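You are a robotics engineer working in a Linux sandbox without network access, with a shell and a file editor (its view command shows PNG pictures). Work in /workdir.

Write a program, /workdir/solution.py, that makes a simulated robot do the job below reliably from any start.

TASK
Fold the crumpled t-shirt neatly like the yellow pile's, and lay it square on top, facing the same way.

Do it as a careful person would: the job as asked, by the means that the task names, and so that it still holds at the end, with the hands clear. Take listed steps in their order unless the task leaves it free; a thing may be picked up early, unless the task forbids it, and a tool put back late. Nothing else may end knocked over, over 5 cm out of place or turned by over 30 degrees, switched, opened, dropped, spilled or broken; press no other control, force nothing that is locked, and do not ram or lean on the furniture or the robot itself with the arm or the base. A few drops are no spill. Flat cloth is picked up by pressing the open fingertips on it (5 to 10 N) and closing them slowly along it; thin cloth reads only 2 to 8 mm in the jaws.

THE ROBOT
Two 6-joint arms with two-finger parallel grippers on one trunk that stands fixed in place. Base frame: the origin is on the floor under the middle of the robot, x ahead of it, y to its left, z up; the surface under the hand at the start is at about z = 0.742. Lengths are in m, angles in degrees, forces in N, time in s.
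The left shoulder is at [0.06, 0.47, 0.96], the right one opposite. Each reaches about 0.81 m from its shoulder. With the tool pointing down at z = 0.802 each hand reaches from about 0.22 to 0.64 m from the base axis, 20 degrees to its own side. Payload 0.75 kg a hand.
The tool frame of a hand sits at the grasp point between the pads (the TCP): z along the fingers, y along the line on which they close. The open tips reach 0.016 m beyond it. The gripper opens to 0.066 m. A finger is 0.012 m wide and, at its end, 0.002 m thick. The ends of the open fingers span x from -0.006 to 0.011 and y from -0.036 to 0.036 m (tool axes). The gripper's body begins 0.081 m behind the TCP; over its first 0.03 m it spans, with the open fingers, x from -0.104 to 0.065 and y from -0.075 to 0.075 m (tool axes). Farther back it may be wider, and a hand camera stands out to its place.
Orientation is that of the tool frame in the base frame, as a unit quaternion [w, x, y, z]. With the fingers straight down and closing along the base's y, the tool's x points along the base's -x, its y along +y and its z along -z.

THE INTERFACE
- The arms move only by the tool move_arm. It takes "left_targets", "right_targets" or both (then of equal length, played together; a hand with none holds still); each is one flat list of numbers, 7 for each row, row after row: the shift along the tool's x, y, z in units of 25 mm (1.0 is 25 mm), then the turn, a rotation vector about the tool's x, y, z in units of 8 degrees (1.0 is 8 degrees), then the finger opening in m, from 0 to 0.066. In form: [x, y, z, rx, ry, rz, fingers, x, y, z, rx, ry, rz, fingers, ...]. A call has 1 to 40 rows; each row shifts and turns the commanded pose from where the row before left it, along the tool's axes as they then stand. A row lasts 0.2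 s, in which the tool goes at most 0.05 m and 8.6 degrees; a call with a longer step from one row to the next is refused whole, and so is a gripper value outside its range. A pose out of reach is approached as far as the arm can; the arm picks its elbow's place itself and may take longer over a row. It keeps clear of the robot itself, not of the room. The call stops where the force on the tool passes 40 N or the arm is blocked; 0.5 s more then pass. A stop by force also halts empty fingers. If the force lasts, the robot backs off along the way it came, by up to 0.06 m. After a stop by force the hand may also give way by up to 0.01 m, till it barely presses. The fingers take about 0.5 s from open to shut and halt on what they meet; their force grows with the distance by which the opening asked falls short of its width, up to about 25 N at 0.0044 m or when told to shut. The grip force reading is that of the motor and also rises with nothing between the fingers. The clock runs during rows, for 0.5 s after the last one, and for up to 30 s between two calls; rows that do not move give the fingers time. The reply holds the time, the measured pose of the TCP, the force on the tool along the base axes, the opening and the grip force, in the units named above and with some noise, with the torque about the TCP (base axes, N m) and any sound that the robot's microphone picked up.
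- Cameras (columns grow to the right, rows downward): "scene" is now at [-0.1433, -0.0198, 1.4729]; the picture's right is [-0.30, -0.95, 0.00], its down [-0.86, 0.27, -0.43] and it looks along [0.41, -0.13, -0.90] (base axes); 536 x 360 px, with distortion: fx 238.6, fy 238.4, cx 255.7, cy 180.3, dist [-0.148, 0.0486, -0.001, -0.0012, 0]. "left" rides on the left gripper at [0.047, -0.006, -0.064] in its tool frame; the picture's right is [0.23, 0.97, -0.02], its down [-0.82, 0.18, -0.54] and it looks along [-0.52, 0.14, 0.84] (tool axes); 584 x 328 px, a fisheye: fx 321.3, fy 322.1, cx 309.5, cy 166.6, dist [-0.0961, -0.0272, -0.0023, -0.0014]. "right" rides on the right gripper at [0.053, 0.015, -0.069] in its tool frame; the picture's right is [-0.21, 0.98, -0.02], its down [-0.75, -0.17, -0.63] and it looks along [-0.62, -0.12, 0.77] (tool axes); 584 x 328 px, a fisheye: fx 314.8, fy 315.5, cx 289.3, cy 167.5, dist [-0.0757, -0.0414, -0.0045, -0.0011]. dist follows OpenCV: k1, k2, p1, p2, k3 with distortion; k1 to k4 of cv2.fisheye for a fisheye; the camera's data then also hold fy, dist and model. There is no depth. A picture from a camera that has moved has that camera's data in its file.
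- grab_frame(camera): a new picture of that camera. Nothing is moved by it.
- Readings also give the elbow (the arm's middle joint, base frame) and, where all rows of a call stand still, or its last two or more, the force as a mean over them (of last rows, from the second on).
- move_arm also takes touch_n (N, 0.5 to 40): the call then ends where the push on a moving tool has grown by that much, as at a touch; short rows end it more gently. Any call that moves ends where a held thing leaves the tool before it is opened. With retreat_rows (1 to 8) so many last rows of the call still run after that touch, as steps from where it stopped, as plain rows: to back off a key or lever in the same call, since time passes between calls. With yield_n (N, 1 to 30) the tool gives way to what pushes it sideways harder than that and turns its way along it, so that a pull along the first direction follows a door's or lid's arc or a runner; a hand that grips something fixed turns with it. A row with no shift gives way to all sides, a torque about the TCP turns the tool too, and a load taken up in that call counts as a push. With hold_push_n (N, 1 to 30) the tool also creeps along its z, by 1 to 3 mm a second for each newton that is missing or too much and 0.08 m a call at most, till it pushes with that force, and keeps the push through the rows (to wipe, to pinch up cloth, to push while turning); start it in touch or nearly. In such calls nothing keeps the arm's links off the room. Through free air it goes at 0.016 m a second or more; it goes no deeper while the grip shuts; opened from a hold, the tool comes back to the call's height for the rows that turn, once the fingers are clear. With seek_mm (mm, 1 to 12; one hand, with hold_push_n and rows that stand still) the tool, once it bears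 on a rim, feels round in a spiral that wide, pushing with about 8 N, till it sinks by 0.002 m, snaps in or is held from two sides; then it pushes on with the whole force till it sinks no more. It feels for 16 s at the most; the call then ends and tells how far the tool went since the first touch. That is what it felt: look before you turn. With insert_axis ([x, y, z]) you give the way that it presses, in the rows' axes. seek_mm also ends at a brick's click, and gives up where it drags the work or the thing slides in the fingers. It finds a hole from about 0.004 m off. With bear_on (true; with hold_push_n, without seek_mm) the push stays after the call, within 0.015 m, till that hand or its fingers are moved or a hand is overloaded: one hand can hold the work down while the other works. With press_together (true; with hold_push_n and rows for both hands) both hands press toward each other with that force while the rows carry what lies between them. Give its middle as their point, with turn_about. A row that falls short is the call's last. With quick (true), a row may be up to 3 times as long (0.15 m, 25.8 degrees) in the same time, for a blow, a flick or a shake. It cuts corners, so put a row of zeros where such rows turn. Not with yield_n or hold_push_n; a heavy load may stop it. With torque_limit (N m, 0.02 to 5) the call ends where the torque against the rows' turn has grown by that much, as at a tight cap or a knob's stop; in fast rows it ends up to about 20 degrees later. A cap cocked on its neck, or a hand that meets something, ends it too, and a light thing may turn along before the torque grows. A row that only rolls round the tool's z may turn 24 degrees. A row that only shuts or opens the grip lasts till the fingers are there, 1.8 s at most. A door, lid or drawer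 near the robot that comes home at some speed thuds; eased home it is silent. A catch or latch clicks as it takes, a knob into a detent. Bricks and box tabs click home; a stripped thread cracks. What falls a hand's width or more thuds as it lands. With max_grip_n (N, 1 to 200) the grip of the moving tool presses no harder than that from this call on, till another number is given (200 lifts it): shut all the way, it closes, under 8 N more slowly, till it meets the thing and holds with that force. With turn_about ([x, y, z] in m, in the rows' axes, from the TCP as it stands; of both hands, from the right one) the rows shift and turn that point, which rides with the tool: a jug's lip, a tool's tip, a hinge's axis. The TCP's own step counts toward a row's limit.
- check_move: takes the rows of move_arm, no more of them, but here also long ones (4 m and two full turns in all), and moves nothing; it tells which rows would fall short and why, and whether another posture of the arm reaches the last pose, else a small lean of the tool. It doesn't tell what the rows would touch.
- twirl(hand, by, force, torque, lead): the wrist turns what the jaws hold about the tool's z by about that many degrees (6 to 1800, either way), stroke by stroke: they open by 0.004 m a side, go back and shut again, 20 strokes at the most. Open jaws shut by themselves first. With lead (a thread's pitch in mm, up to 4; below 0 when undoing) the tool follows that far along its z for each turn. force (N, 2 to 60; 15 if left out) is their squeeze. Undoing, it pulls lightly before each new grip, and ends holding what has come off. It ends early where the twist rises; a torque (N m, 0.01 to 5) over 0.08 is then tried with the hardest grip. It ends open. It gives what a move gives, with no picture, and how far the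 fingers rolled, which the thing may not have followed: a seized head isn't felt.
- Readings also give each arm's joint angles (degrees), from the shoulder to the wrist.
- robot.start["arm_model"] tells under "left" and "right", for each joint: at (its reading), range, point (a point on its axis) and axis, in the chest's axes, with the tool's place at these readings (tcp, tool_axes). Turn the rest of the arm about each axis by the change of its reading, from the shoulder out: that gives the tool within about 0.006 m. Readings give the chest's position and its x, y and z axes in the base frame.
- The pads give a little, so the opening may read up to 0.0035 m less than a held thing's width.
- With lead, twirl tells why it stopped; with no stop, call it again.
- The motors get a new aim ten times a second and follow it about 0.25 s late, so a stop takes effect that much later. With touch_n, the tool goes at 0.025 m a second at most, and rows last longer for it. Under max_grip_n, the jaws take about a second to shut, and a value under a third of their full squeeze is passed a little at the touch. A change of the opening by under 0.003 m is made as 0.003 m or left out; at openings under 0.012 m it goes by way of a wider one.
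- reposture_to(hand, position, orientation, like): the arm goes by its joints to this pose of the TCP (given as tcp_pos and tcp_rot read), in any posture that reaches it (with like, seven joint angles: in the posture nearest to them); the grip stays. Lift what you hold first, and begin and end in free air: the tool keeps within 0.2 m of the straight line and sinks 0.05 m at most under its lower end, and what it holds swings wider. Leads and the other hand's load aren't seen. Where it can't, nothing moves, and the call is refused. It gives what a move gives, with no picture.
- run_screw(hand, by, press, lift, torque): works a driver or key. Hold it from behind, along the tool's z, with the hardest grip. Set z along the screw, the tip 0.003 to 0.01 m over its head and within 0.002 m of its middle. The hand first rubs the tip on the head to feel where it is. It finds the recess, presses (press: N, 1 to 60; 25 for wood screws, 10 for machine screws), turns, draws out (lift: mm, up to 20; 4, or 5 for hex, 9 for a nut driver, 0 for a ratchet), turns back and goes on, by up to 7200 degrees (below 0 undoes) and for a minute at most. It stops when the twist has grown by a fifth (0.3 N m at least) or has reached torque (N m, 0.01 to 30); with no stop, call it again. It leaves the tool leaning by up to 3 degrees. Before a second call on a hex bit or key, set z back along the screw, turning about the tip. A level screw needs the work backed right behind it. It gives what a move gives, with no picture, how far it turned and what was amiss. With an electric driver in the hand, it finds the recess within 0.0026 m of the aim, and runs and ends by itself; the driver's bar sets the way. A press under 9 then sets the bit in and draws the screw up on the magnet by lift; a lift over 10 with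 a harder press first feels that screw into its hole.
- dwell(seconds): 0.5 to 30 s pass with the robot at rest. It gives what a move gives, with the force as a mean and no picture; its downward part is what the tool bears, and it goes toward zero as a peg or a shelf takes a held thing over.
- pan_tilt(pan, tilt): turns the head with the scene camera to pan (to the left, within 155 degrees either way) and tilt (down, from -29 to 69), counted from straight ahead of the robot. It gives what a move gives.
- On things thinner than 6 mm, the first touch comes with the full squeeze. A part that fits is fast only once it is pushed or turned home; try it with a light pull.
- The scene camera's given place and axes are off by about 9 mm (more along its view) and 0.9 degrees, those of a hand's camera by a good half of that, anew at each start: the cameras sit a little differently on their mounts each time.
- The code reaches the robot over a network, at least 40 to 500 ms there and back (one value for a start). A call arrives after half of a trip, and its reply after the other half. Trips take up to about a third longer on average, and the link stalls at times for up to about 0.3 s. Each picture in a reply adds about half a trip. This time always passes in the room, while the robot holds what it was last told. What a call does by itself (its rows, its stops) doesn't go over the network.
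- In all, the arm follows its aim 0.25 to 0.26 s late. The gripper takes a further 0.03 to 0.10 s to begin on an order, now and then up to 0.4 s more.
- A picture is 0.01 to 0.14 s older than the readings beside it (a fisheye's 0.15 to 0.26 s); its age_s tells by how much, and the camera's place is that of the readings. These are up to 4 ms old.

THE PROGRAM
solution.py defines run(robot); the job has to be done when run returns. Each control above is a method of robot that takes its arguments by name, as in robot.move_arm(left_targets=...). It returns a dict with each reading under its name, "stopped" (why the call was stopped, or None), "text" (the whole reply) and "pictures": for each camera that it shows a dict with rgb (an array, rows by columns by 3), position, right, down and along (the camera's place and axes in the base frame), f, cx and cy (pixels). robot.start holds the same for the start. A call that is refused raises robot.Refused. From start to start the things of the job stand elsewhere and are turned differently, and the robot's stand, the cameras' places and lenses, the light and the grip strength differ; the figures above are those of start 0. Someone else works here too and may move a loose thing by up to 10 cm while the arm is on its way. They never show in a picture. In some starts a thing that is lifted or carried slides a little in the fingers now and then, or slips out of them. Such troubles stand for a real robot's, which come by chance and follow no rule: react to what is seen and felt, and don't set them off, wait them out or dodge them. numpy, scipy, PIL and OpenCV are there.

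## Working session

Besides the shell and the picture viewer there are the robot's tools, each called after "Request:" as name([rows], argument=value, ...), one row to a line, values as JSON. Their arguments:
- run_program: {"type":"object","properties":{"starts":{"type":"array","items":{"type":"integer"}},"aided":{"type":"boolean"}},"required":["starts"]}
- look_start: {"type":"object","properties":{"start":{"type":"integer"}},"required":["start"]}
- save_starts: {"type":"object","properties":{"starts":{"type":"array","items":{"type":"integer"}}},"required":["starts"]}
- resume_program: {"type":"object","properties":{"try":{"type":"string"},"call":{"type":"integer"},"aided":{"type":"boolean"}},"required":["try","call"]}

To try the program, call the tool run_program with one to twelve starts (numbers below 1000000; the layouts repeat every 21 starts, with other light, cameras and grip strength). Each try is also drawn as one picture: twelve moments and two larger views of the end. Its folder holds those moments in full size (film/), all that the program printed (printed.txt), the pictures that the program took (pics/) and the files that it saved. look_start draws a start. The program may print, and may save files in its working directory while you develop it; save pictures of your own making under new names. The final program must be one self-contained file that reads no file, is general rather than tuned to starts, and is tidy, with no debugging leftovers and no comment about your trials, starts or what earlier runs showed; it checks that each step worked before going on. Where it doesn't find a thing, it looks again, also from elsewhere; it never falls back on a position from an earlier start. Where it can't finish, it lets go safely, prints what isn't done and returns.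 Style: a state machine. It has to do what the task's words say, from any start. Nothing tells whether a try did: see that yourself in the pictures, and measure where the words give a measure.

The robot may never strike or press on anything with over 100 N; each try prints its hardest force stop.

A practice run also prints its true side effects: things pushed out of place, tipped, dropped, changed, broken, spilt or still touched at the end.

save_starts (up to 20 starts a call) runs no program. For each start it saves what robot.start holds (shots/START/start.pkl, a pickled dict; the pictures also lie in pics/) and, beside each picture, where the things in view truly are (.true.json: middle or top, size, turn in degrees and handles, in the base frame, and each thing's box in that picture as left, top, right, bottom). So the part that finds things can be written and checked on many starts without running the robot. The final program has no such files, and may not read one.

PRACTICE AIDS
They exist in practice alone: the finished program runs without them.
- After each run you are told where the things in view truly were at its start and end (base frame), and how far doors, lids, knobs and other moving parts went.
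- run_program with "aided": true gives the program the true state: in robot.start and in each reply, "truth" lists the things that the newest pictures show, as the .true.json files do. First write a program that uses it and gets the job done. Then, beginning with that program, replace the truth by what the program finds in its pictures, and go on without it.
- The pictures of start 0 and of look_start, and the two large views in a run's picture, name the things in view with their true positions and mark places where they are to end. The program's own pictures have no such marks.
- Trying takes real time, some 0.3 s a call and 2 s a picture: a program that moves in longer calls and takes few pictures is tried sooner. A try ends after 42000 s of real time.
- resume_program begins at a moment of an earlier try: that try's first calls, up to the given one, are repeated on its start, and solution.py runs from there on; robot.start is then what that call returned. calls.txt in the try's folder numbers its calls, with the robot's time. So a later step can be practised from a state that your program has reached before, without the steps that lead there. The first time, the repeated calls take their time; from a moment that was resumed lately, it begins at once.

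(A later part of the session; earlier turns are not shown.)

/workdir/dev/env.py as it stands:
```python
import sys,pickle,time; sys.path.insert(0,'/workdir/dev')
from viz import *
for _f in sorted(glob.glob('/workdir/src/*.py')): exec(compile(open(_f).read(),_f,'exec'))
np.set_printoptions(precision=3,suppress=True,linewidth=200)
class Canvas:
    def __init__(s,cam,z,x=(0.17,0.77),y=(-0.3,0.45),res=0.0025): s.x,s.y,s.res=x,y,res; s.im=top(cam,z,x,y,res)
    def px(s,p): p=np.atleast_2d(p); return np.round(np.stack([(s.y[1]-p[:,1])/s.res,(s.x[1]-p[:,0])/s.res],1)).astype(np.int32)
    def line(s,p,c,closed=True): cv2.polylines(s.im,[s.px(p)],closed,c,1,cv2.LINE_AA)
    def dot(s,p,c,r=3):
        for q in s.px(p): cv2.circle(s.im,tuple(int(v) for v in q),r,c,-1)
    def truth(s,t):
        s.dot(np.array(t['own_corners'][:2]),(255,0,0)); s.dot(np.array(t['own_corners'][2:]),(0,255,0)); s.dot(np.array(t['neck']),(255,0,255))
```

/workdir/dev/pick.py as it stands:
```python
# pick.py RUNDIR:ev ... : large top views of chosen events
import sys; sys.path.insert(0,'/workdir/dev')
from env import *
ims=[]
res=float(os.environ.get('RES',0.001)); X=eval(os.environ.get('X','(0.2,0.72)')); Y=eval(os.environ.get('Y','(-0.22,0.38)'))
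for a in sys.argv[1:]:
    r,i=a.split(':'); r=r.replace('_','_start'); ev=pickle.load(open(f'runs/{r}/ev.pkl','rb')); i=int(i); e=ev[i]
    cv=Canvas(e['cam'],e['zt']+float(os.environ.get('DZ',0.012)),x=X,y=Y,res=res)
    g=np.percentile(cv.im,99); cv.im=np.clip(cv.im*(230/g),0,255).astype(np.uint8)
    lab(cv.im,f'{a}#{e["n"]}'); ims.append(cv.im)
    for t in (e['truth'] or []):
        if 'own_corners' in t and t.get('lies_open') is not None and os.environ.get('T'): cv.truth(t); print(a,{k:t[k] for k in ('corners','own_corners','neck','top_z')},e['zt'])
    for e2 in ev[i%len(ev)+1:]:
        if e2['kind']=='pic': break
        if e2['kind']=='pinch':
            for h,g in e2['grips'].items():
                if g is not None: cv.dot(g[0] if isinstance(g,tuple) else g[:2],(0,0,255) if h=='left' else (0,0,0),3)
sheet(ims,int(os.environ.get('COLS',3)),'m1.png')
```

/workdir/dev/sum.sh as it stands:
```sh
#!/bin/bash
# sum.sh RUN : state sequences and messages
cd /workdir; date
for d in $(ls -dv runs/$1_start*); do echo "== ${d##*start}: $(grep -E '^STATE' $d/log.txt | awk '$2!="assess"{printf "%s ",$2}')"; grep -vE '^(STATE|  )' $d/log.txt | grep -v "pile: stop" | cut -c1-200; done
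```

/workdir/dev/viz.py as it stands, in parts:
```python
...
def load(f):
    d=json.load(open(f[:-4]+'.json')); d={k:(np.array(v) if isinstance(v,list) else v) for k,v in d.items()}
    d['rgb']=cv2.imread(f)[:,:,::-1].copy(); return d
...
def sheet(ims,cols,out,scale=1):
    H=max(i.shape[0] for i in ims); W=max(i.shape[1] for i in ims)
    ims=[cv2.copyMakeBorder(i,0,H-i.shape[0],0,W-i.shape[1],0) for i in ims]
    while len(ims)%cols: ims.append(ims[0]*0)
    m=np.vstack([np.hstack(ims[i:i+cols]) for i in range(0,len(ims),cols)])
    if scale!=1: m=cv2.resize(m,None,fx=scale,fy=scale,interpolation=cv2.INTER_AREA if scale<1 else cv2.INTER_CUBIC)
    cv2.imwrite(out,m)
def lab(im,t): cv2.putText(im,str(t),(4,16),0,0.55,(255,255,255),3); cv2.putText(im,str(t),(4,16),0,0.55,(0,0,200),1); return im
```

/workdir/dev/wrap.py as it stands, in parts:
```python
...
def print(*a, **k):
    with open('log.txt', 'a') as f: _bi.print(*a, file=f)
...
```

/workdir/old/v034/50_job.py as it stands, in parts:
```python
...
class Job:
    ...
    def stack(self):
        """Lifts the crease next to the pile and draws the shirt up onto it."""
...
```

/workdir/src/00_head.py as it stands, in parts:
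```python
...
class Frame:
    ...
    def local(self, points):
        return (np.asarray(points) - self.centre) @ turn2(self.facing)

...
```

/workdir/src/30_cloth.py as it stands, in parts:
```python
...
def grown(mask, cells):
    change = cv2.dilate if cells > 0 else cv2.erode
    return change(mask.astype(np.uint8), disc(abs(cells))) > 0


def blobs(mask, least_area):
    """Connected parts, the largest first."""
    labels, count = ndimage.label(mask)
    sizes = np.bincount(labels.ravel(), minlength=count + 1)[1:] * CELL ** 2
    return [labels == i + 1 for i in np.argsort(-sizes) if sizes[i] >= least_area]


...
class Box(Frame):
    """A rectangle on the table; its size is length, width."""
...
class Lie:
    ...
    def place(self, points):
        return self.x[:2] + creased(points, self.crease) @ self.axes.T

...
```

```bash
cd /workdir && dev/sum.sh 037 | sed 's/array//g' | grep -vE "^(PUSH|BOX|HALVED)" | cut -c1-260; python3 dev/res.py 037
```

```text
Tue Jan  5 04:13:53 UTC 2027
== 0: survey open_heap spread_by_hem fold_in_half bring_pile bring_pile fold_onto_pile inspect 
TOP raw 0.041 0.012 [[-109, -94], [91, -99], [100, 82], [-127, 59]]
TOP spread_ridge 0.034 0.012 [[-111, -98], [91, -100], [100, 82], [-128, 60]]
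TOP stroke_ridge 0.032 0.011 [[-113, -101], [91, -105], [100, 75], [-127, 57]]
== 1: survey open_heap spread_by_hem fold_in_half bring_pile bring_pile fold_onto_pile inspect 
TOP raw 0.04 0.011 [[-101, -80], [93, -88], [89, 103], [-105, 88]]
TOP stroke_ridge 0.047 0.01 [[-98, -123], [107, -101], [92, 80], [-105, 64]]
TOP spread_ridge 0.046 0.009 [[-98, -123], [102, -109], [92, 80], [-106, 64]]
== 2: survey open_heap spread_by_hem fold_in_half recover fold_in_half recover fold_in_half bring_pile bring_pile bring_pile fold_onto_pile inspect 
fold_in_half: a pinch came up empty
fold_in_half: a pinch came up empty
TOP raw 0.038 0.01 [[-111, -126], [85, -101], [81, 72], [-164, 36]]
TOP spread_ridge 0.035 0.009 [[-112, -124], [86, -100], [80, 74], [-167, 36]]
TOP stroke_ridge 0.033 0.008 [[-167, 35], [-111, -127], [87, -101], [81, 71]]
== 3: survey open_heap spread_by_hem fold_in_half bring_pile bring_pile bring_pile fold_onto_pile inspect 
TOP raw 0.036 0.012 [[-103, -76], [85, -87], [90, 101], [-117, 73]]
TOP stroke_ridge 0.045 0.009 [[-98, -121], [124, -101], [73, 57], [-117, 25]]
== 4: survey open_heap spread_by_hem fold_in_half bring_pile bring_pile fold_onto_pile inspect 
TOP raw 0.038 0.011 [[-110, -89], [96, -88], [94, 88], [-108, 75]]
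TOP stroke_ridge 0.04 0.01 [[-112, -103], [95, -99], [96, 78], [-112, 62]]
TOP spread_ridge 0.039 0.01 [[-112, -108], [98, -97], [97, 76], [-113, 60]]
== 5: survey open_heap spread_by_hem fold_in_half bring_pile bring_pile bring_pile bring_pile bring_pile fold_onto_pile inspect 
TOP raw 0.036 0.011 [[-113, -87], [91, -99], [89, 93], [-115, 79]]
TOP spread_ridge 0.035 0.01 [[-111, -95], [88, -101], [90, 91], [-115, 79]]
TOP stroke_ridge 0.035 0.01 [[-113, -100], [90, -104], [90, 84], [-115, 75]]
== 7: survey open_heap spread_by_hem fold_in_half bring_pile bring_pile bring_pile fold_onto_pile inspect 
TOP raw 0.042 0.014 [[-114, -77], [109, -55], [98, 100], [-120, 65]]
TOP stroke_ridge 0.047 0.013 [[-113, -100], [89, -98], [100, 83], [-116, 59]]
TOP spread_ridge 0.046 0.013 [[-114, -104], [90, -101], [100, 79], [-116, 58]]
== 8: survey open_heap spread_by_hem fold_in_half bring_pile bring_pile fold_onto_pile inspect 
TOP raw 0.036 0.01 [[-109, -93], [89, -76], [94, 101], [-114, 82]]
TOP stroke_ridge 0.05 0.01 [[-118, -106], [114, -86], [90, 81], [-109, 62]]
== 11: survey open_heap spread_by_hem fold_in_half bring_pile bring_pile bring_pile fold_onto_pile inspect 
TOP raw 0.033 0.012 [[-105, -75], [82, -78], [89, 91], [-116, 81]]
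TOP stroke_ridge 0.035 0.011 [[-105, -104], [92, -100], [95, 61], [-115, 55]]
== 12: survey open_heap spread_by_hem fold_in_half bring_pile bring_pile bring_pile fold_onto_pile inspect 
TOP raw 0.039 0.012 [[-111, 59], [-99, -100], [85, -94], [106, 81]]
TOP spread_ridge 0.034 0.011 [[-95, 75], [-100, -113], [87, -103], [105, 77]]
TOP stroke_ridge 0.046 0.007 [[-107, -126], [87, -127], [101, 61], [-87, 53]]
== 13: survey open_heap spread_by_hem fold_in_half bring_pile bring_pile fold_onto_pile inspect 
TOP raw 0.043 0.014 [[-103, -82], [91, -90], [87, 87], [-121, 71]]
TOP stroke_ridge 0.053 0.006 [[-107, -138], [120, -115], [82, 36], [-114, 22]]
TOP spread_ridge 0.049 0.004 [[-110, -135], [96, -143], [82, 36], [-114, 27]]
== 15: survey open_heap spread_by_hem fold_in_half bring_pile bring_pile bring_pile fold_onto_pile inspect 
TOP raw 0.051 0.014 [[-90, -75], [82, -74], [110, 88], [-112, 75]]
TOP stroke_ridge 0.045 0.013 [[-91, -82], [80, -85], [106, 84], [-113, 68]]
0 corners [[-113, -101], [91, -105], [100, 75], [-127, 57]] neck [0.107 0.002] c [-0.015 -0.014] h 0.032 0.29
1 corners [[-98, -123], [102, -109], [92, 80], [-106, 64]] neck [ 0.106 -0.036] c [-0.008 -0.019] h 0.046 0.29
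2 corners [[-167, 35], [-111, -127], [87, -101], [81, 71]] neck [ 0.09  -0.007] c [-0.046 -0.024] h 0.033 0.3
3 corners [[-98, -121], [124, -101], [73, 57], [-117, 25]] neck [ 0.106 -0.052] c [-0.009 -0.04 ] h 0.045 0.26
4 corners [[-112, -108], [98, -97], [97, 76], [-113, 60]] neck [ 0.093 -0.019] c [-0.013 -0.015] h 0.039 0.29
5 corners [[-113, -100], [90, -104], [90, 84], [-115, 75]] neck [ 0.099 -0.025] c [-0.015 -0.011] h 0.035 0.29
7 corners [[-114, -104], [90, -101], [100, 79], [-116, 58]] neck [ 0.105 -0.023] c [-0.013 -0.011] h 0.046 0.29
8 corners [[-118, -106], [114, -86], [90, 81], [-109, 62]] neck [ 0.104 -0.031] c [-0.011 -0.016] h 0.05 0.29
11 corners [[-105, -104], [92, -100], [95, 61], [-115, 55]] neck [ 0.102 -0.022] c [-0.015 -0.013] h 0.035 0.27
12 corners [[-107, -126], [87, -127], [101, 61], [-87, 53]] neck [ 0.103 -0.043] c [-0.009 -0.035] h 0.046 0.28
13 corners [[-110, -135], [96, -143], [82, 36], [-114, 27]] neck [ 0.109 -0.072] c [-0.012 -0.052] h 0.049 0.28
15 corners [[-91, -82], [80, -85], [106, 84], [-113, 68]] neck [0.105 0.011] c [-0.007 -0.001] h 0.045 0.25
```

```bash
cd /workdir; cat > dev/hm.py <<'E'
# hm.py RUN tags starts : height maps from the stereo shots
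import sys,re; sys.path.insert(0,'/workdir/dev')
from env import *
res=0.001; hu,hv=0.16,0.14
U,V=np.meshgrid(np.arange(hu,-hu,-res),np.arange(hv,-hv,-res),indexing='ij')
def fish(cam,P):
    q=(P-cam['position'])@np.array([cam['right'],cam['down'],cam['along']]).T; r=np.hypot(q[...,0],q[...,1])+1e-9; t=np.arctan2(r,q[...,2]); k=cam['dist']
    d=t*(1+k[0]*t**2+k[1]*t**4+k[2]*t**6+k[3]*t**8)/r
    return (cam['f']*d*q[...,0]+cam['cx']).astype(np.float32),(cam['fy']*d*q[...,1]+cam['cy']).astype(np.float32)
def hmap(e):
    F=Box(*e['pile']); XY=F.place(np.stack([U,V],-1)); a,b=e['shots']; z0=e['zt']+0.065
    a={**a,'position':np.array(a['position'])}; b={**b,'position':np.array(b['position'])}
    def view(c,z,img): return cv2.remap(img,*fish(c,np.dstack([XY,np.full(U.shape,z)])),cv2.INTER_CUBIC)
    A,B=(view(c,z0,np.ascontiguousarray(c['rgb'][...,::-1])) for c in (a,b))
    def hp(I):
        g=np.log(I.astype(np.float32)[...,1:].sum(2)+10); g=cv2.GaussianBlur(g,(0,0),0.8)-cv2.GaussianBlur(g,(0,0),5); return g/np.sqrt(cv2.GaussianBlur(g*g,(0,0),4)+1e-5)
    f=A.astype(float); mask=(f[...,2]-f[...,0])/(f.sum(2)+15)>0.1; mask=ndimage.binary_fill_holes(blobs(mask,0)[0])
    ga,gb=hp(A),hp(B); inner=grown(mask,-5)
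    def vol(dx): return np.array([cv2.GaussianBlur(ga*np.roll(gb,(-d,-dx),(0,1)),(0,0),4) for d in range(-22,23)])
    best=max(range(-12,13),key=lambda dx:vol(dx).max(0)[inner].mean()); C=np.max([vol(best+k) for k in (-1,0,1)],0)
    m=int(np.median(C.argmax(0)[inner])); lo=max(m-8,0); C=C[lo:m+9]; k=np.clip(C.argmax(0),1,len(C)-2); g=lambda o:np.take_along_axis(C,(k+o)[None],0)[0]
    d=k+np.clip((g(-1)-g(1))/(2*(g(-1)+g(1)-2*g(0))-1e-9),-.5,.5)
    base=(F.local(b['position'][:2])-F.local(a['position'][:2]))[0]
    h=cv2.medianBlur((d*res*(a['position'][2]-z0)/base).astype(np.float32),5); h-=np.median(h[inner])
    return A,h,mask,grown(mask,-12)
if __name__=='__main__':
    run=sys.argv[1]; tags=sys.argv[2].split(','); ims=[]
    ds=sorted(glob.glob(f'runs/{run}_start*'),key=lambda d:int(d.split('start')[1]))
    if sys.argv[3:]: ds=[f'runs/{run}_start{s}' for s in sys.argv[3:]]
    for d in ds:
        for e in pickle.load(open(d+'/ev.pkl','rb')):
            if e['kind']=='stereo' and e['tag'] in tags:
                A,h,mask,inner=hmap(e); A=np.clip(A*(230/np.percentile(A,99)),0,255).astype(np.uint8)
                H=cv2.applyColorMap(np.clip(128+h/0.018*128,0,255).astype(np.uint8),cv2.COLORMAP_TURBO); H[~mask]=0
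                lab(A,d.split('start')[1]+' '+e['tag']); ims+=[A,H]; print(d,e['tag'],'std',h[inner].std().round(4),np.percentile(h[inner],[5,95]))
    sheet(ims,int(os.environ.get('COLS',6)),'m2.png')
E
python3 dev/hm.py 037 raw; X="(0.15,0.8)" Y="(-0.2,0.5)" RES=0.0016 COLS=4 T=1 python3 dev/pick.py 037_2:5 037_2:7 037_2:9 037_2:11 037_15:5 037_15:7 037_13:5 037_13:7 >/dev/null
```

```text
runs/037_start0 raw std 0.0098 [-0.015  0.014]
runs/037_start1 raw std 0.0097 [-0.011  0.021]
runs/037_start2 raw std 0.0122 [-0.025  0.014]
runs/037_start3 raw std 0.0133 [-0.019  0.026]
runs/037_start4 raw std 0.0098 [-0.016  0.01 ]
runs/037_start5 raw std 0.0095 [-0.014  0.019]
runs/037_start7 raw std 0.0128 [-0.019  0.023]
runs/037_start8 raw std 0.0094 [-0.014  0.013]
runs/037_start11 raw std 0.0118 [-0.019  0.017]
runs/037_start12 raw std 0.0109 [-0.015  0.018]
runs/037_start13 raw std 0.0142 [-0.024  0.023]
runs/037_start15 raw std 0.0122 [-0.012  0.026]
```

View /workdir/m2.png

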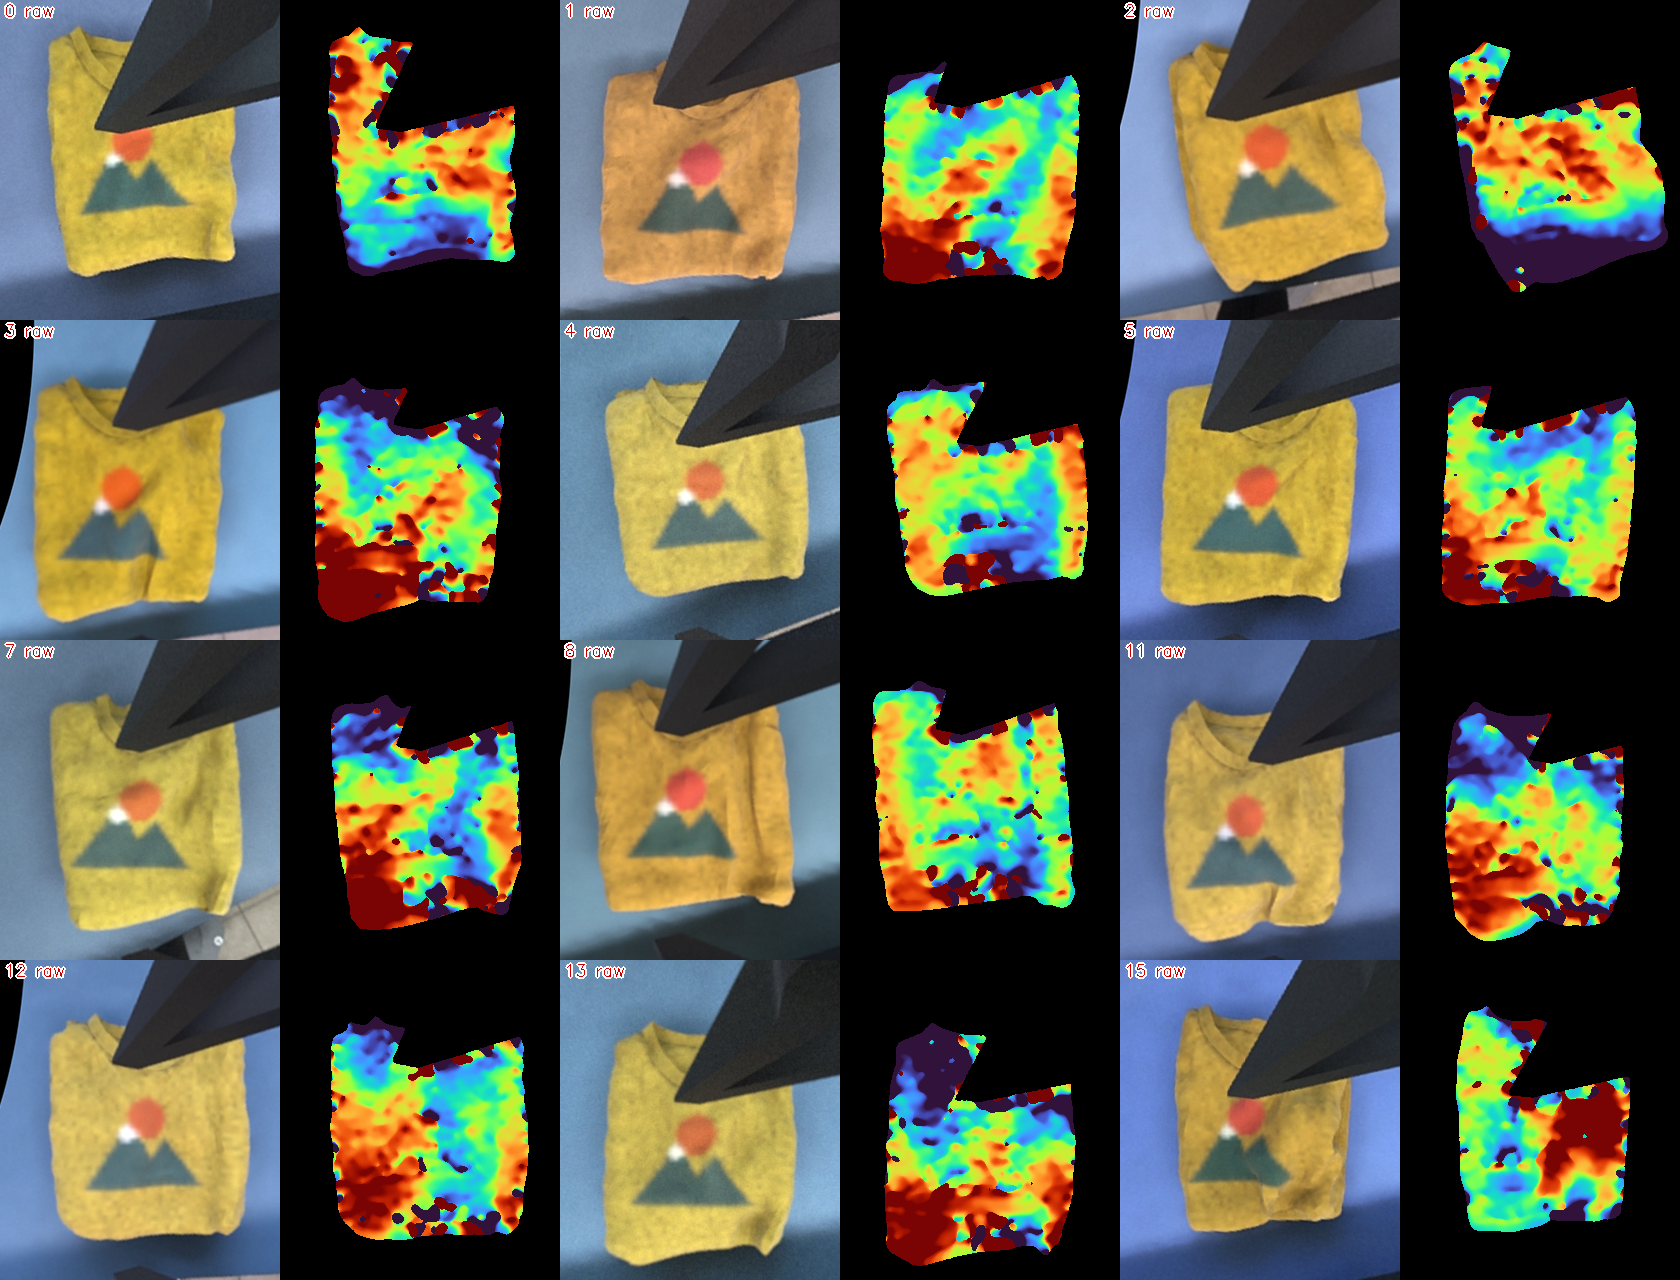

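View /workdir/m1.png

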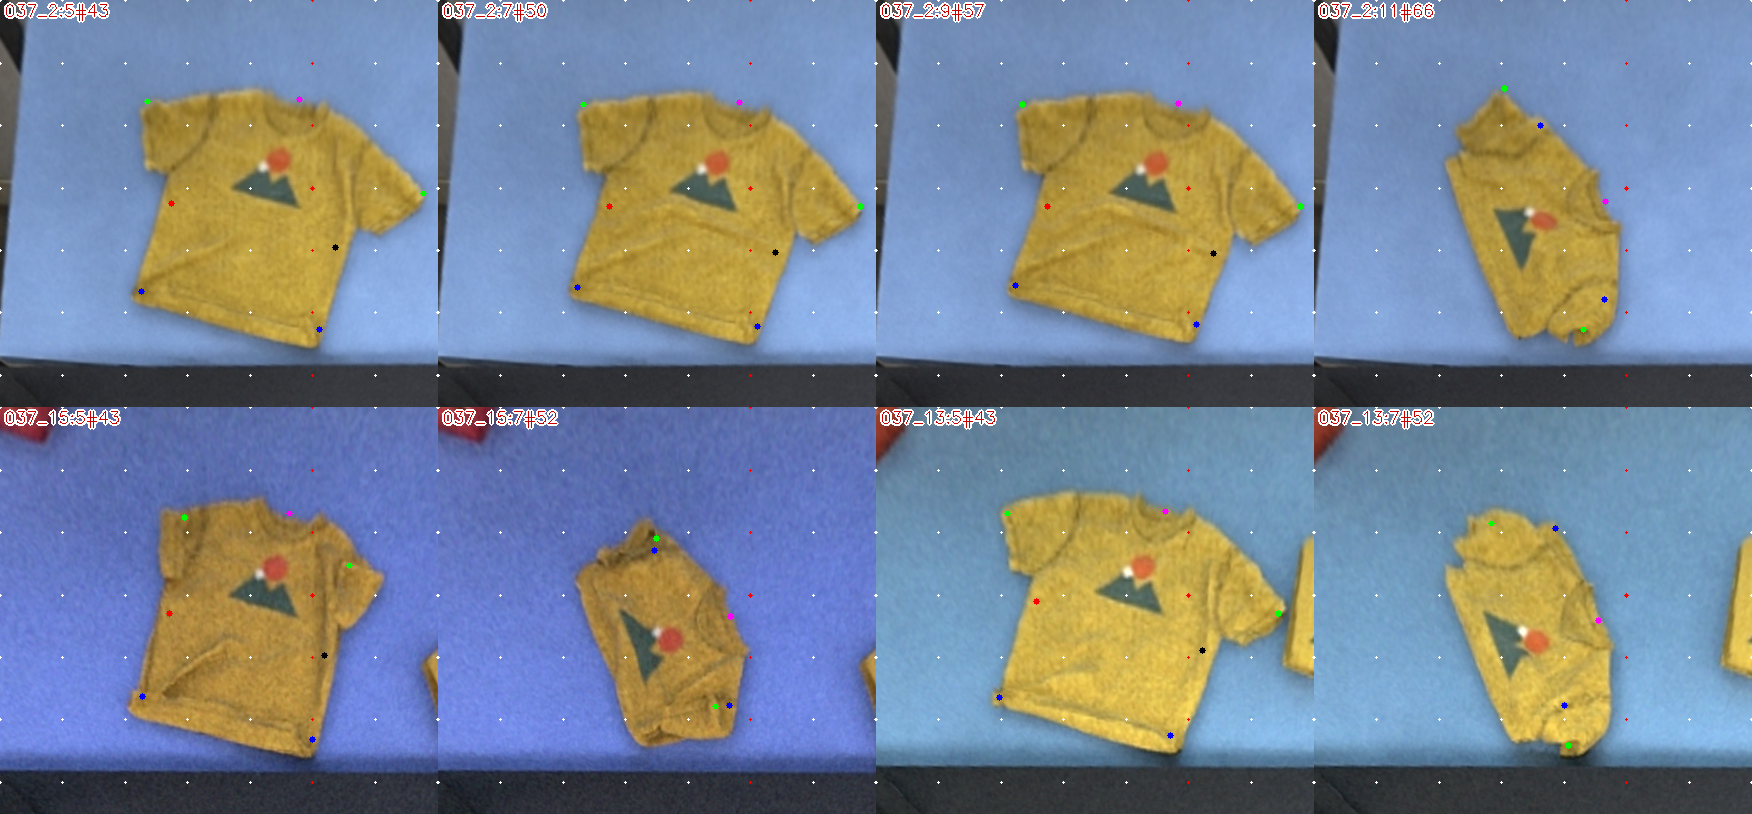

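```bash
cd /workdir && wc -l src/*.py && cat src/00_head.py src/10_arms.py src/20_camera.py
```

```text
   65 src/00_head.py
  171 src/10_arms.py
   72 src/20_camera.py
  362 src/30_cloth.py
   52 src/35_push.py
  221 src/40_bench.py
  256 src/50_job.py
 1199 total
"""Spread out a crumpled t-shirt, fold it and lay it square on the pile of folded ones."""
import collections
import functools
import itertools

import cv2
import numpy as np
from scipy import ndimage
from scipy.optimize import least_squares
from scipy.spatial.transform import Rotation

LEFT, RIGHT = HANDS = ("left", "right")
OTHER = {LEFT: RIGHT, RIGHT: LEFT}
UP = np.array([0.0, 0.0, 1.0])


class Setback(Exception):
    """A step did not work: the job goes on from a fresh look at the table."""


class Failure(Exception):
    """The job can't be finished."""


def unit(v):
    return np.asarray(v, float) / (np.linalg.norm(v) + 1e-12)


def heading(v):
    return float(np.degrees(np.arctan2(v[1], v[0])))


def direction(angle):
    return np.array([np.cos(np.radians(angle)), np.sin(np.radians(angle))])


def turn2(angle):
    c, s = direction(angle)
    return np.array([[c, -s], [s, c]])


def wrap(angle, period=360.0):
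    return (angle + period / 2) % period - period / 2


def at(xy, z):
    return np.array([xy[0], xy[1], z], float)


class Frame:
    """A place on the table with a heading. Its own coordinates are: ahead, to the left."""

    def __init__(self, centre, facing):
        self.centre, self.facing = np.asarray(centre, float), float(facing)

    def place(self, points):
        return self.centre + np.asarray(points) @ turn2(self.facing).T

    def local(self, points):
        return (np.asarray(points) - self.centre) @ turn2(self.facing)

    def within(self, other, distance, angle):
        return np.linalg.norm(self.centre - other.centre) < distance and abs(wrap(self.facing - other.facing)) < angle


# ---------------------------------------------------------------- arms

SHOULDER = {LEFT: np.array([0.06, 0.47, 0.96]), RIGHT: np.array([0.06, -0.47, 0.96])}
UPPER_ARM, FOREARM, WRIST_TO_TCP, TIP = 0.3058, 0.30, 0.20, 0.016
LOWEST_UPPER_ARM = np.radians(11)
TIP_IN_TOOL = np.array([0.002, 0.0, TIP])
STAND_EDGE = 0.245      # the fingertips stay ahead of this x when low, clear of the robot's stand
MAX_PITCH = 44          # leaning farther, the hand's body would touch the table
FINGER_TAPER = 12       # leaning by this much, a finger's flank stands upright
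SHUT, WIDE = 0.0, 0.066


def waypoint(xy, z, yaw, pitch, opening, roll=0.0):
    """A place of the fingertips. Yaw heads square to the closing line; they lean that way by pitch, to its left by roll."""
    return np.array([xy[0], xy[1], z, yaw, pitch, opening, roll], float)


def changed(point, xy=None, z=None, yaw=None, pitch=None, opening=None, roll=None):
    old = (point[:2], *point[2:])
    return waypoint(*(o if n is None else n for o, n in zip(old, (xy, z, yaw, pitch, opening, roll))))


def bearing(hand, xy):
    return heading(np.asarray(xy[:2]) - SHOULDER[hand][:2])


def leaning(toward, angles):
    axis = at(direction(toward - 90), 0)
    return Rotation.from_rotvec(np.multiply.outer(np.radians(angles), axis)).as_matrix()


def tool_axes(yaw, pitch):
    c, s = direction(yaw)
    return leaning(yaw, pitch) @ np.array([[-c, -s, 0], [-s, c, 0], [0, 0, -1]])


def spare_reach(hand, tip, rot):
    wrist = tip - (WRIST_TO_TCP + TIP) * rot[..., 2] - SHOULDER[hand]
    out, up = np.hypot(wrist[..., 0], wrist[..., 1]), wrist[..., 2]
    rise = np.maximum(np.arctan2(up, out), LOWEST_UPPER_ARM)
    beyond_elbow = np.hypot(out - UPPER_ARM * np.cos(rise), up - UPPER_ARM * np.sin(rise))
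    return FOREARM - beyond_elbow - 0.014


def tool_pose(hand, point):
    """TCP place and axes for a waypoint; the hand leans outward as far as its reach calls for."""
    tip, (yaw, pitch, _, roll) = point[:3], point[3:]
    rot = leaning(yaw + 90, roll) @ tool_axes(yaw, pitch)
    if spare_reach(hand, tip, rot) < 0:
        out, angles = bearing(hand, tip), np.arange(0.0, 130.0, 2.0)
        spare = spare_reach(hand, tip, leaning(out, angles) @ rot)
        best = int(spare.argmax()) + 1
        rot = leaning(out, np.interp(0, np.maximum.accumulate(spare[:best]), angles[:best])) @ rot
        tip = tip + at(1.3 * min(spare.max(), 0) * direction(out), 0)
    return tip - rot @ TIP_IN_TOOL, rot


def stance(hand, tip, yaw=None, pitch=0.0):
    """The yaw and pitch nearest to those wished that set both fingertips down at a place, or None."""
    out = bearing(hand, tip)
    wish = out if yaw is None else yaw
    if tip[0] < STAND_EDGE:
        return None
    options = []
    pitches = np.arange(-MAX_PITCH, MAX_PITCH + 1.0, 2.0)
    for y in wish + np.arange(-90.0, 91.0, 5.0):
        fits = pitches[spare_reach(hand, tip, tool_axes(y, pitches)) >= 0]
        clears_stand = tip[0] - 0.075 * abs(direction(y)[1]) > STAND_EDGE - 0.04
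        if len(fits) and clears_stand and abs(y - out) < 160:
            p = fits[np.abs(fits - pitch).argmin()]
            options.append(((y - wish) ** 2 + 3 * (p - pitch) ** 2, y, p))
    return min(options)[1:] if options else None


class Arms:
    """Moves the hands along waypoints given in the base frame."""

    def __init__(self, robot):
        self.robot, self.reading = robot, robot.start
        self.offset = {hand: np.zeros(2) for hand in HANDS}
        self.sent = {hand: self.read_pose(hand) for hand in HANDS}
        self.goal = {}
        for hand in HANDS:
            tip = self.tip(hand)
            self.goal[hand] = waypoint(tip, tip[2], heading(self.sent[hand][1][:, 1]) - 90, 0, min(self.width(hand), WIDE))

    def read_pose(self, hand):
        w, x, y, z = self.reading[hand + "_tcp_rot"]
        return np.array(self.reading[hand + "_tcp_pos"]), Rotation.from_quat([x, y, z, w]).as_matrix()

    def tip(self, hand):
        pos, rot = self.read_pose(hand)
        return pos + rot @ TIP_IN_TOOL + at(self.offset[hand], 0)

    def width(self, hand):
        return self.reading[hand + "_gripper_width"]

    def force(self, hand):
        return np.array(self.reading[hand + "_ft_force"])

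    def holds(self, hand):
        return self.goal[hand][5] == SHUT and 0.0007 < self.width(hand) < 0.03

    def move(self, paths, speed=0.22, smooth=False, **options):
        """Plays the hands' paths together. Returns whether they were followed to the end."""
        spin = 22.0 if options.get("quick") else 7.5
        paths = {hand: np.array([self.goal[hand], *path]) for hand, path in paths.items()}
        count = len(next(iter(paths.values())))
        pieces = [slice(0, count)] if smooth else [slice(i, i + 2) for i in range(count - 1)]
        steps = []
        for piece in pieces:
            steps += self.sampled({hand: path[piece] for hand, path in paths.items()}, 0.2 * speed, spin)
        return self.play(steps, **options)

    @staticmethod
    def sampled(paths, stride, spin):
        """One waypoint a row for each hand, evenly paced."""
        def along(path, t):
            i = min(int(t), len(path) - 2)
            return changed(path[i] + (t - i) * (path[i + 1] - path[i]), opening=path[i + 1][5])

        last = len(next(iter(paths.values()))) - 1
        fine = np.linspace(0, last, max(4 * last, 24) + 1)
        cost = np.full(len(fine) - 1, 1e-6)
        for hand, path in paths.items():
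            places, axes = zip(*(tool_pose(hand, along(path, t)) for t in fine))
            rots = Rotation.from_matrix(np.array(axes))
            cost = np.maximum(cost, np.linalg.norm(np.diff(places, axis=0), axis=1) / stride)
            cost = np.maximum(cost, np.degrees((rots[:-1].inv() * rots[1:]).magnitude()) / spin)
        total = np.r_[0, np.cumsum(cost)]
        times = np.interp(np.linspace(0, total[-1], int(np.ceil(total[-1])) + 1)[1:], total, fine)
        return [{hand: along(path, t) for hand, path in paths.items()} for t in times]

    def play(self, steps, **options):
        """Sends one row for each step, or more where a step is too long for one."""
        scale = 3 if options.get("quick") else 1
        hands = list(steps[0])
        rows = {hand: [] for hand in hands}
        for step in steps:
            moves = {}
            for hand in hands:
                pos, rot = tool_pose(hand, step[hand])
                moves[hand] = (pos - at(self.offset[hand], 0) - self.sent[hand][0],
                               Rotation.from_matrix(self.sent[hand][1].T @ rot).as_rotvec(degrees=True))
            parts = int(max(max(np.linalg.norm(s) / 0.049, np.linalg.norm(t) / 8.4) for s, t in moves.values()) / scale) + 1
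            for hand, (shift, turn) in moves.items():
                for _ in range(parts):
                    pos, rot = self.sent[hand]
                    rows[hand].append([*(rot.T @ shift / parts / 0.025), *(turn / parts / 8), step[hand][5]])
                    self.sent[hand] = pos + shift / parts, rot @ Rotation.from_rotvec(turn / parts, degrees=True).as_matrix()
                self.goal[hand] = step[hand]
        for first in range(0, len(rows[hands[0]]), 40):
            targets = {hand + "_targets": np.ravel(rows[hand][first:first + 40]).tolist() for hand in hands}
            try:
                self.reading = self.robot.move_arm(**targets, **options)
            except self.robot.Refused as refusal:
                self.resume_from_readings(hands)
                raise Setback(f"a move was refused ({refusal})") from None
            astray = [hand for hand in hands if self.reading["stopped"] or f"{hand} hand out of reach" in self.reading["text"]]
            if astray:
                self.resume_from_readings(hands)
                return False
        return True

    def resume_from_readings(self, hands):
        for hand in hands:
            self.sent[hand] = self.read_pose(hand)
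            tip = self.tip(hand)
            self.goal[hand] = changed(self.goal[hand], xy=tip, z=tip[2])


# ---------------------------------------------------------------- camera

def project(cam, points):
    """Pixels of base-frame points in the scene camera."""
    q = (np.asarray(points, float) - cam["position"]) @ np.array([cam["right"], cam["down"], cam["along"]]).T
    k1, k2, p1, p2, k3 = cam["dist"]
    a, b = q[..., 0] / q[..., 2], q[..., 1] / q[..., 2]
    r2 = a * a + b * b
    s = 1 + r2 * (k1 + r2 * (k2 + r2 * k3))
    x = a * s + 2 * p1 * a * b + p2 * (r2 + 2 * a * a)
    y = b * s + p1 * (r2 + 2 * b * b) + 2 * p2 * a * b
    return np.stack([cam["f"] * x + cam["cx"], cam["fy"] * y + cam["cy"]], -1)


def nudged(cam, turn, shift):
    rot = Rotation.from_rotvec(turn).as_matrix()
    return {**cam, "position": cam["position"] + shift, **{k: rot @ cam[k] for k in ("right", "down", "along")}}


def find_fingers(cam, empty_rgb, pos, rot, width):
    """How many pixels the open fingertips lie from where the readings put them, or None."""
    zoom, half, search = 4, 60, 24
    corner = np.round(project(cam, pos)).astype(int) - half
    centre = tuple(float(v) for v in corner + half - 0.5)
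    now, before = (cv2.getRectSubPix(np.ascontiguousarray(rgb), (2 * half, 2 * half), centre).astype(np.float32)
                   for rgb in (cam["rgb"], empty_rgb))
    darker = now.sum(2) < 0.7 * before.sum(2)
    if darker.sum() < 100:
        return None
    span = before - 0.9 * np.median(now[darker], 0)
    cover = np.clip((((before - now) * span).sum(2) / ((span * span).sum(2) + 50) - 0.15) / 0.75, 0, 1)
    cover = cv2.resize(cover.astype(np.float32), None, fx=zoom, fy=zoom)

    def draw(canvas, points):
        uv = (project(cam, pos + points @ rot.T) - corner + 0.5) * zoom - 0.5
        cv2.fillConvexPoly(canvas, cv2.convexHull(np.round(uv * 16).astype(np.int32)), 1, cv2.LINE_8, 4)

    def section(xs, thickness, z, side):
        return np.array([[x, side * (width / 2 + t), z] for x in xs for t in (0, thickness)])

    shape, weight = np.zeros((2,) + cover.shape, np.uint8)
    for side in (1, -1):
        tip, root = section((0.0, 0.005), 0.002, TIP, side), section((-0.014, 0.014), 0.02, -0.03, side)
        draw(shape, np.vstack([tip, root, root - 0.05 * UP]))
        draw(weight, np.vstack([tip, 0.4 * tip + 0.6 * root]))
    weight = cv2.dilate(weight, disc(14))
    x, y, w, h = cv2.boundingRect(weight)
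    shape = cv2.GaussianBlur(shape.astype(np.float32), (0, 0), 0.6 * zoom)[y:y + h, x:x + w]
    weight = weight[y:y + h, x:x + w].astype(np.float32)
    x0, y0 = max(x - search * zoom, 0), max(y - search * zoom, 0)
    window = cover[y0:y + h + search * zoom, x0:x + w + search * zoom]
    misfit, _, best, _ = cv2.minMaxLoc(cv2.matchTemplate(window, shape, cv2.TM_SQDIFF, mask=weight))
    return (np.array(best) + [x0 - x, y0 - y]) / zoom if misfit / weight.sum() < 0.11 else None


def fit_camera(cam, sightings):
    """The camera's true pose and each arm's offset, from sightings (hand, fingertips as read, pixel)."""
    def model(x):
        return nudged(cam, x[:3] * np.radians(0.9), x[3:6] * 0.009), {LEFT: x[6:8] * 0.005, RIGHT: x[8:] * 0.005}

    def misses(x):
        true_cam, offset = model(x)
        return np.array([project(true_cam, tip + at(offset[hand], 0)) - uv for hand, tip, uv in sightings])

    x = least_squares(lambda x: np.r_[misses(x).ravel() / 0.5, x], np.zeros(10), loss="soft_l1", f_scale=2).x
    return *model(x), float(np.median(np.linalg.norm(misses(x), axis=1)))


def disc(radius):
    return cv2.getStructuringElement(cv2.MORPH_ELLIPSE, (2 * radius + 1, 2 * radius + 1))
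```

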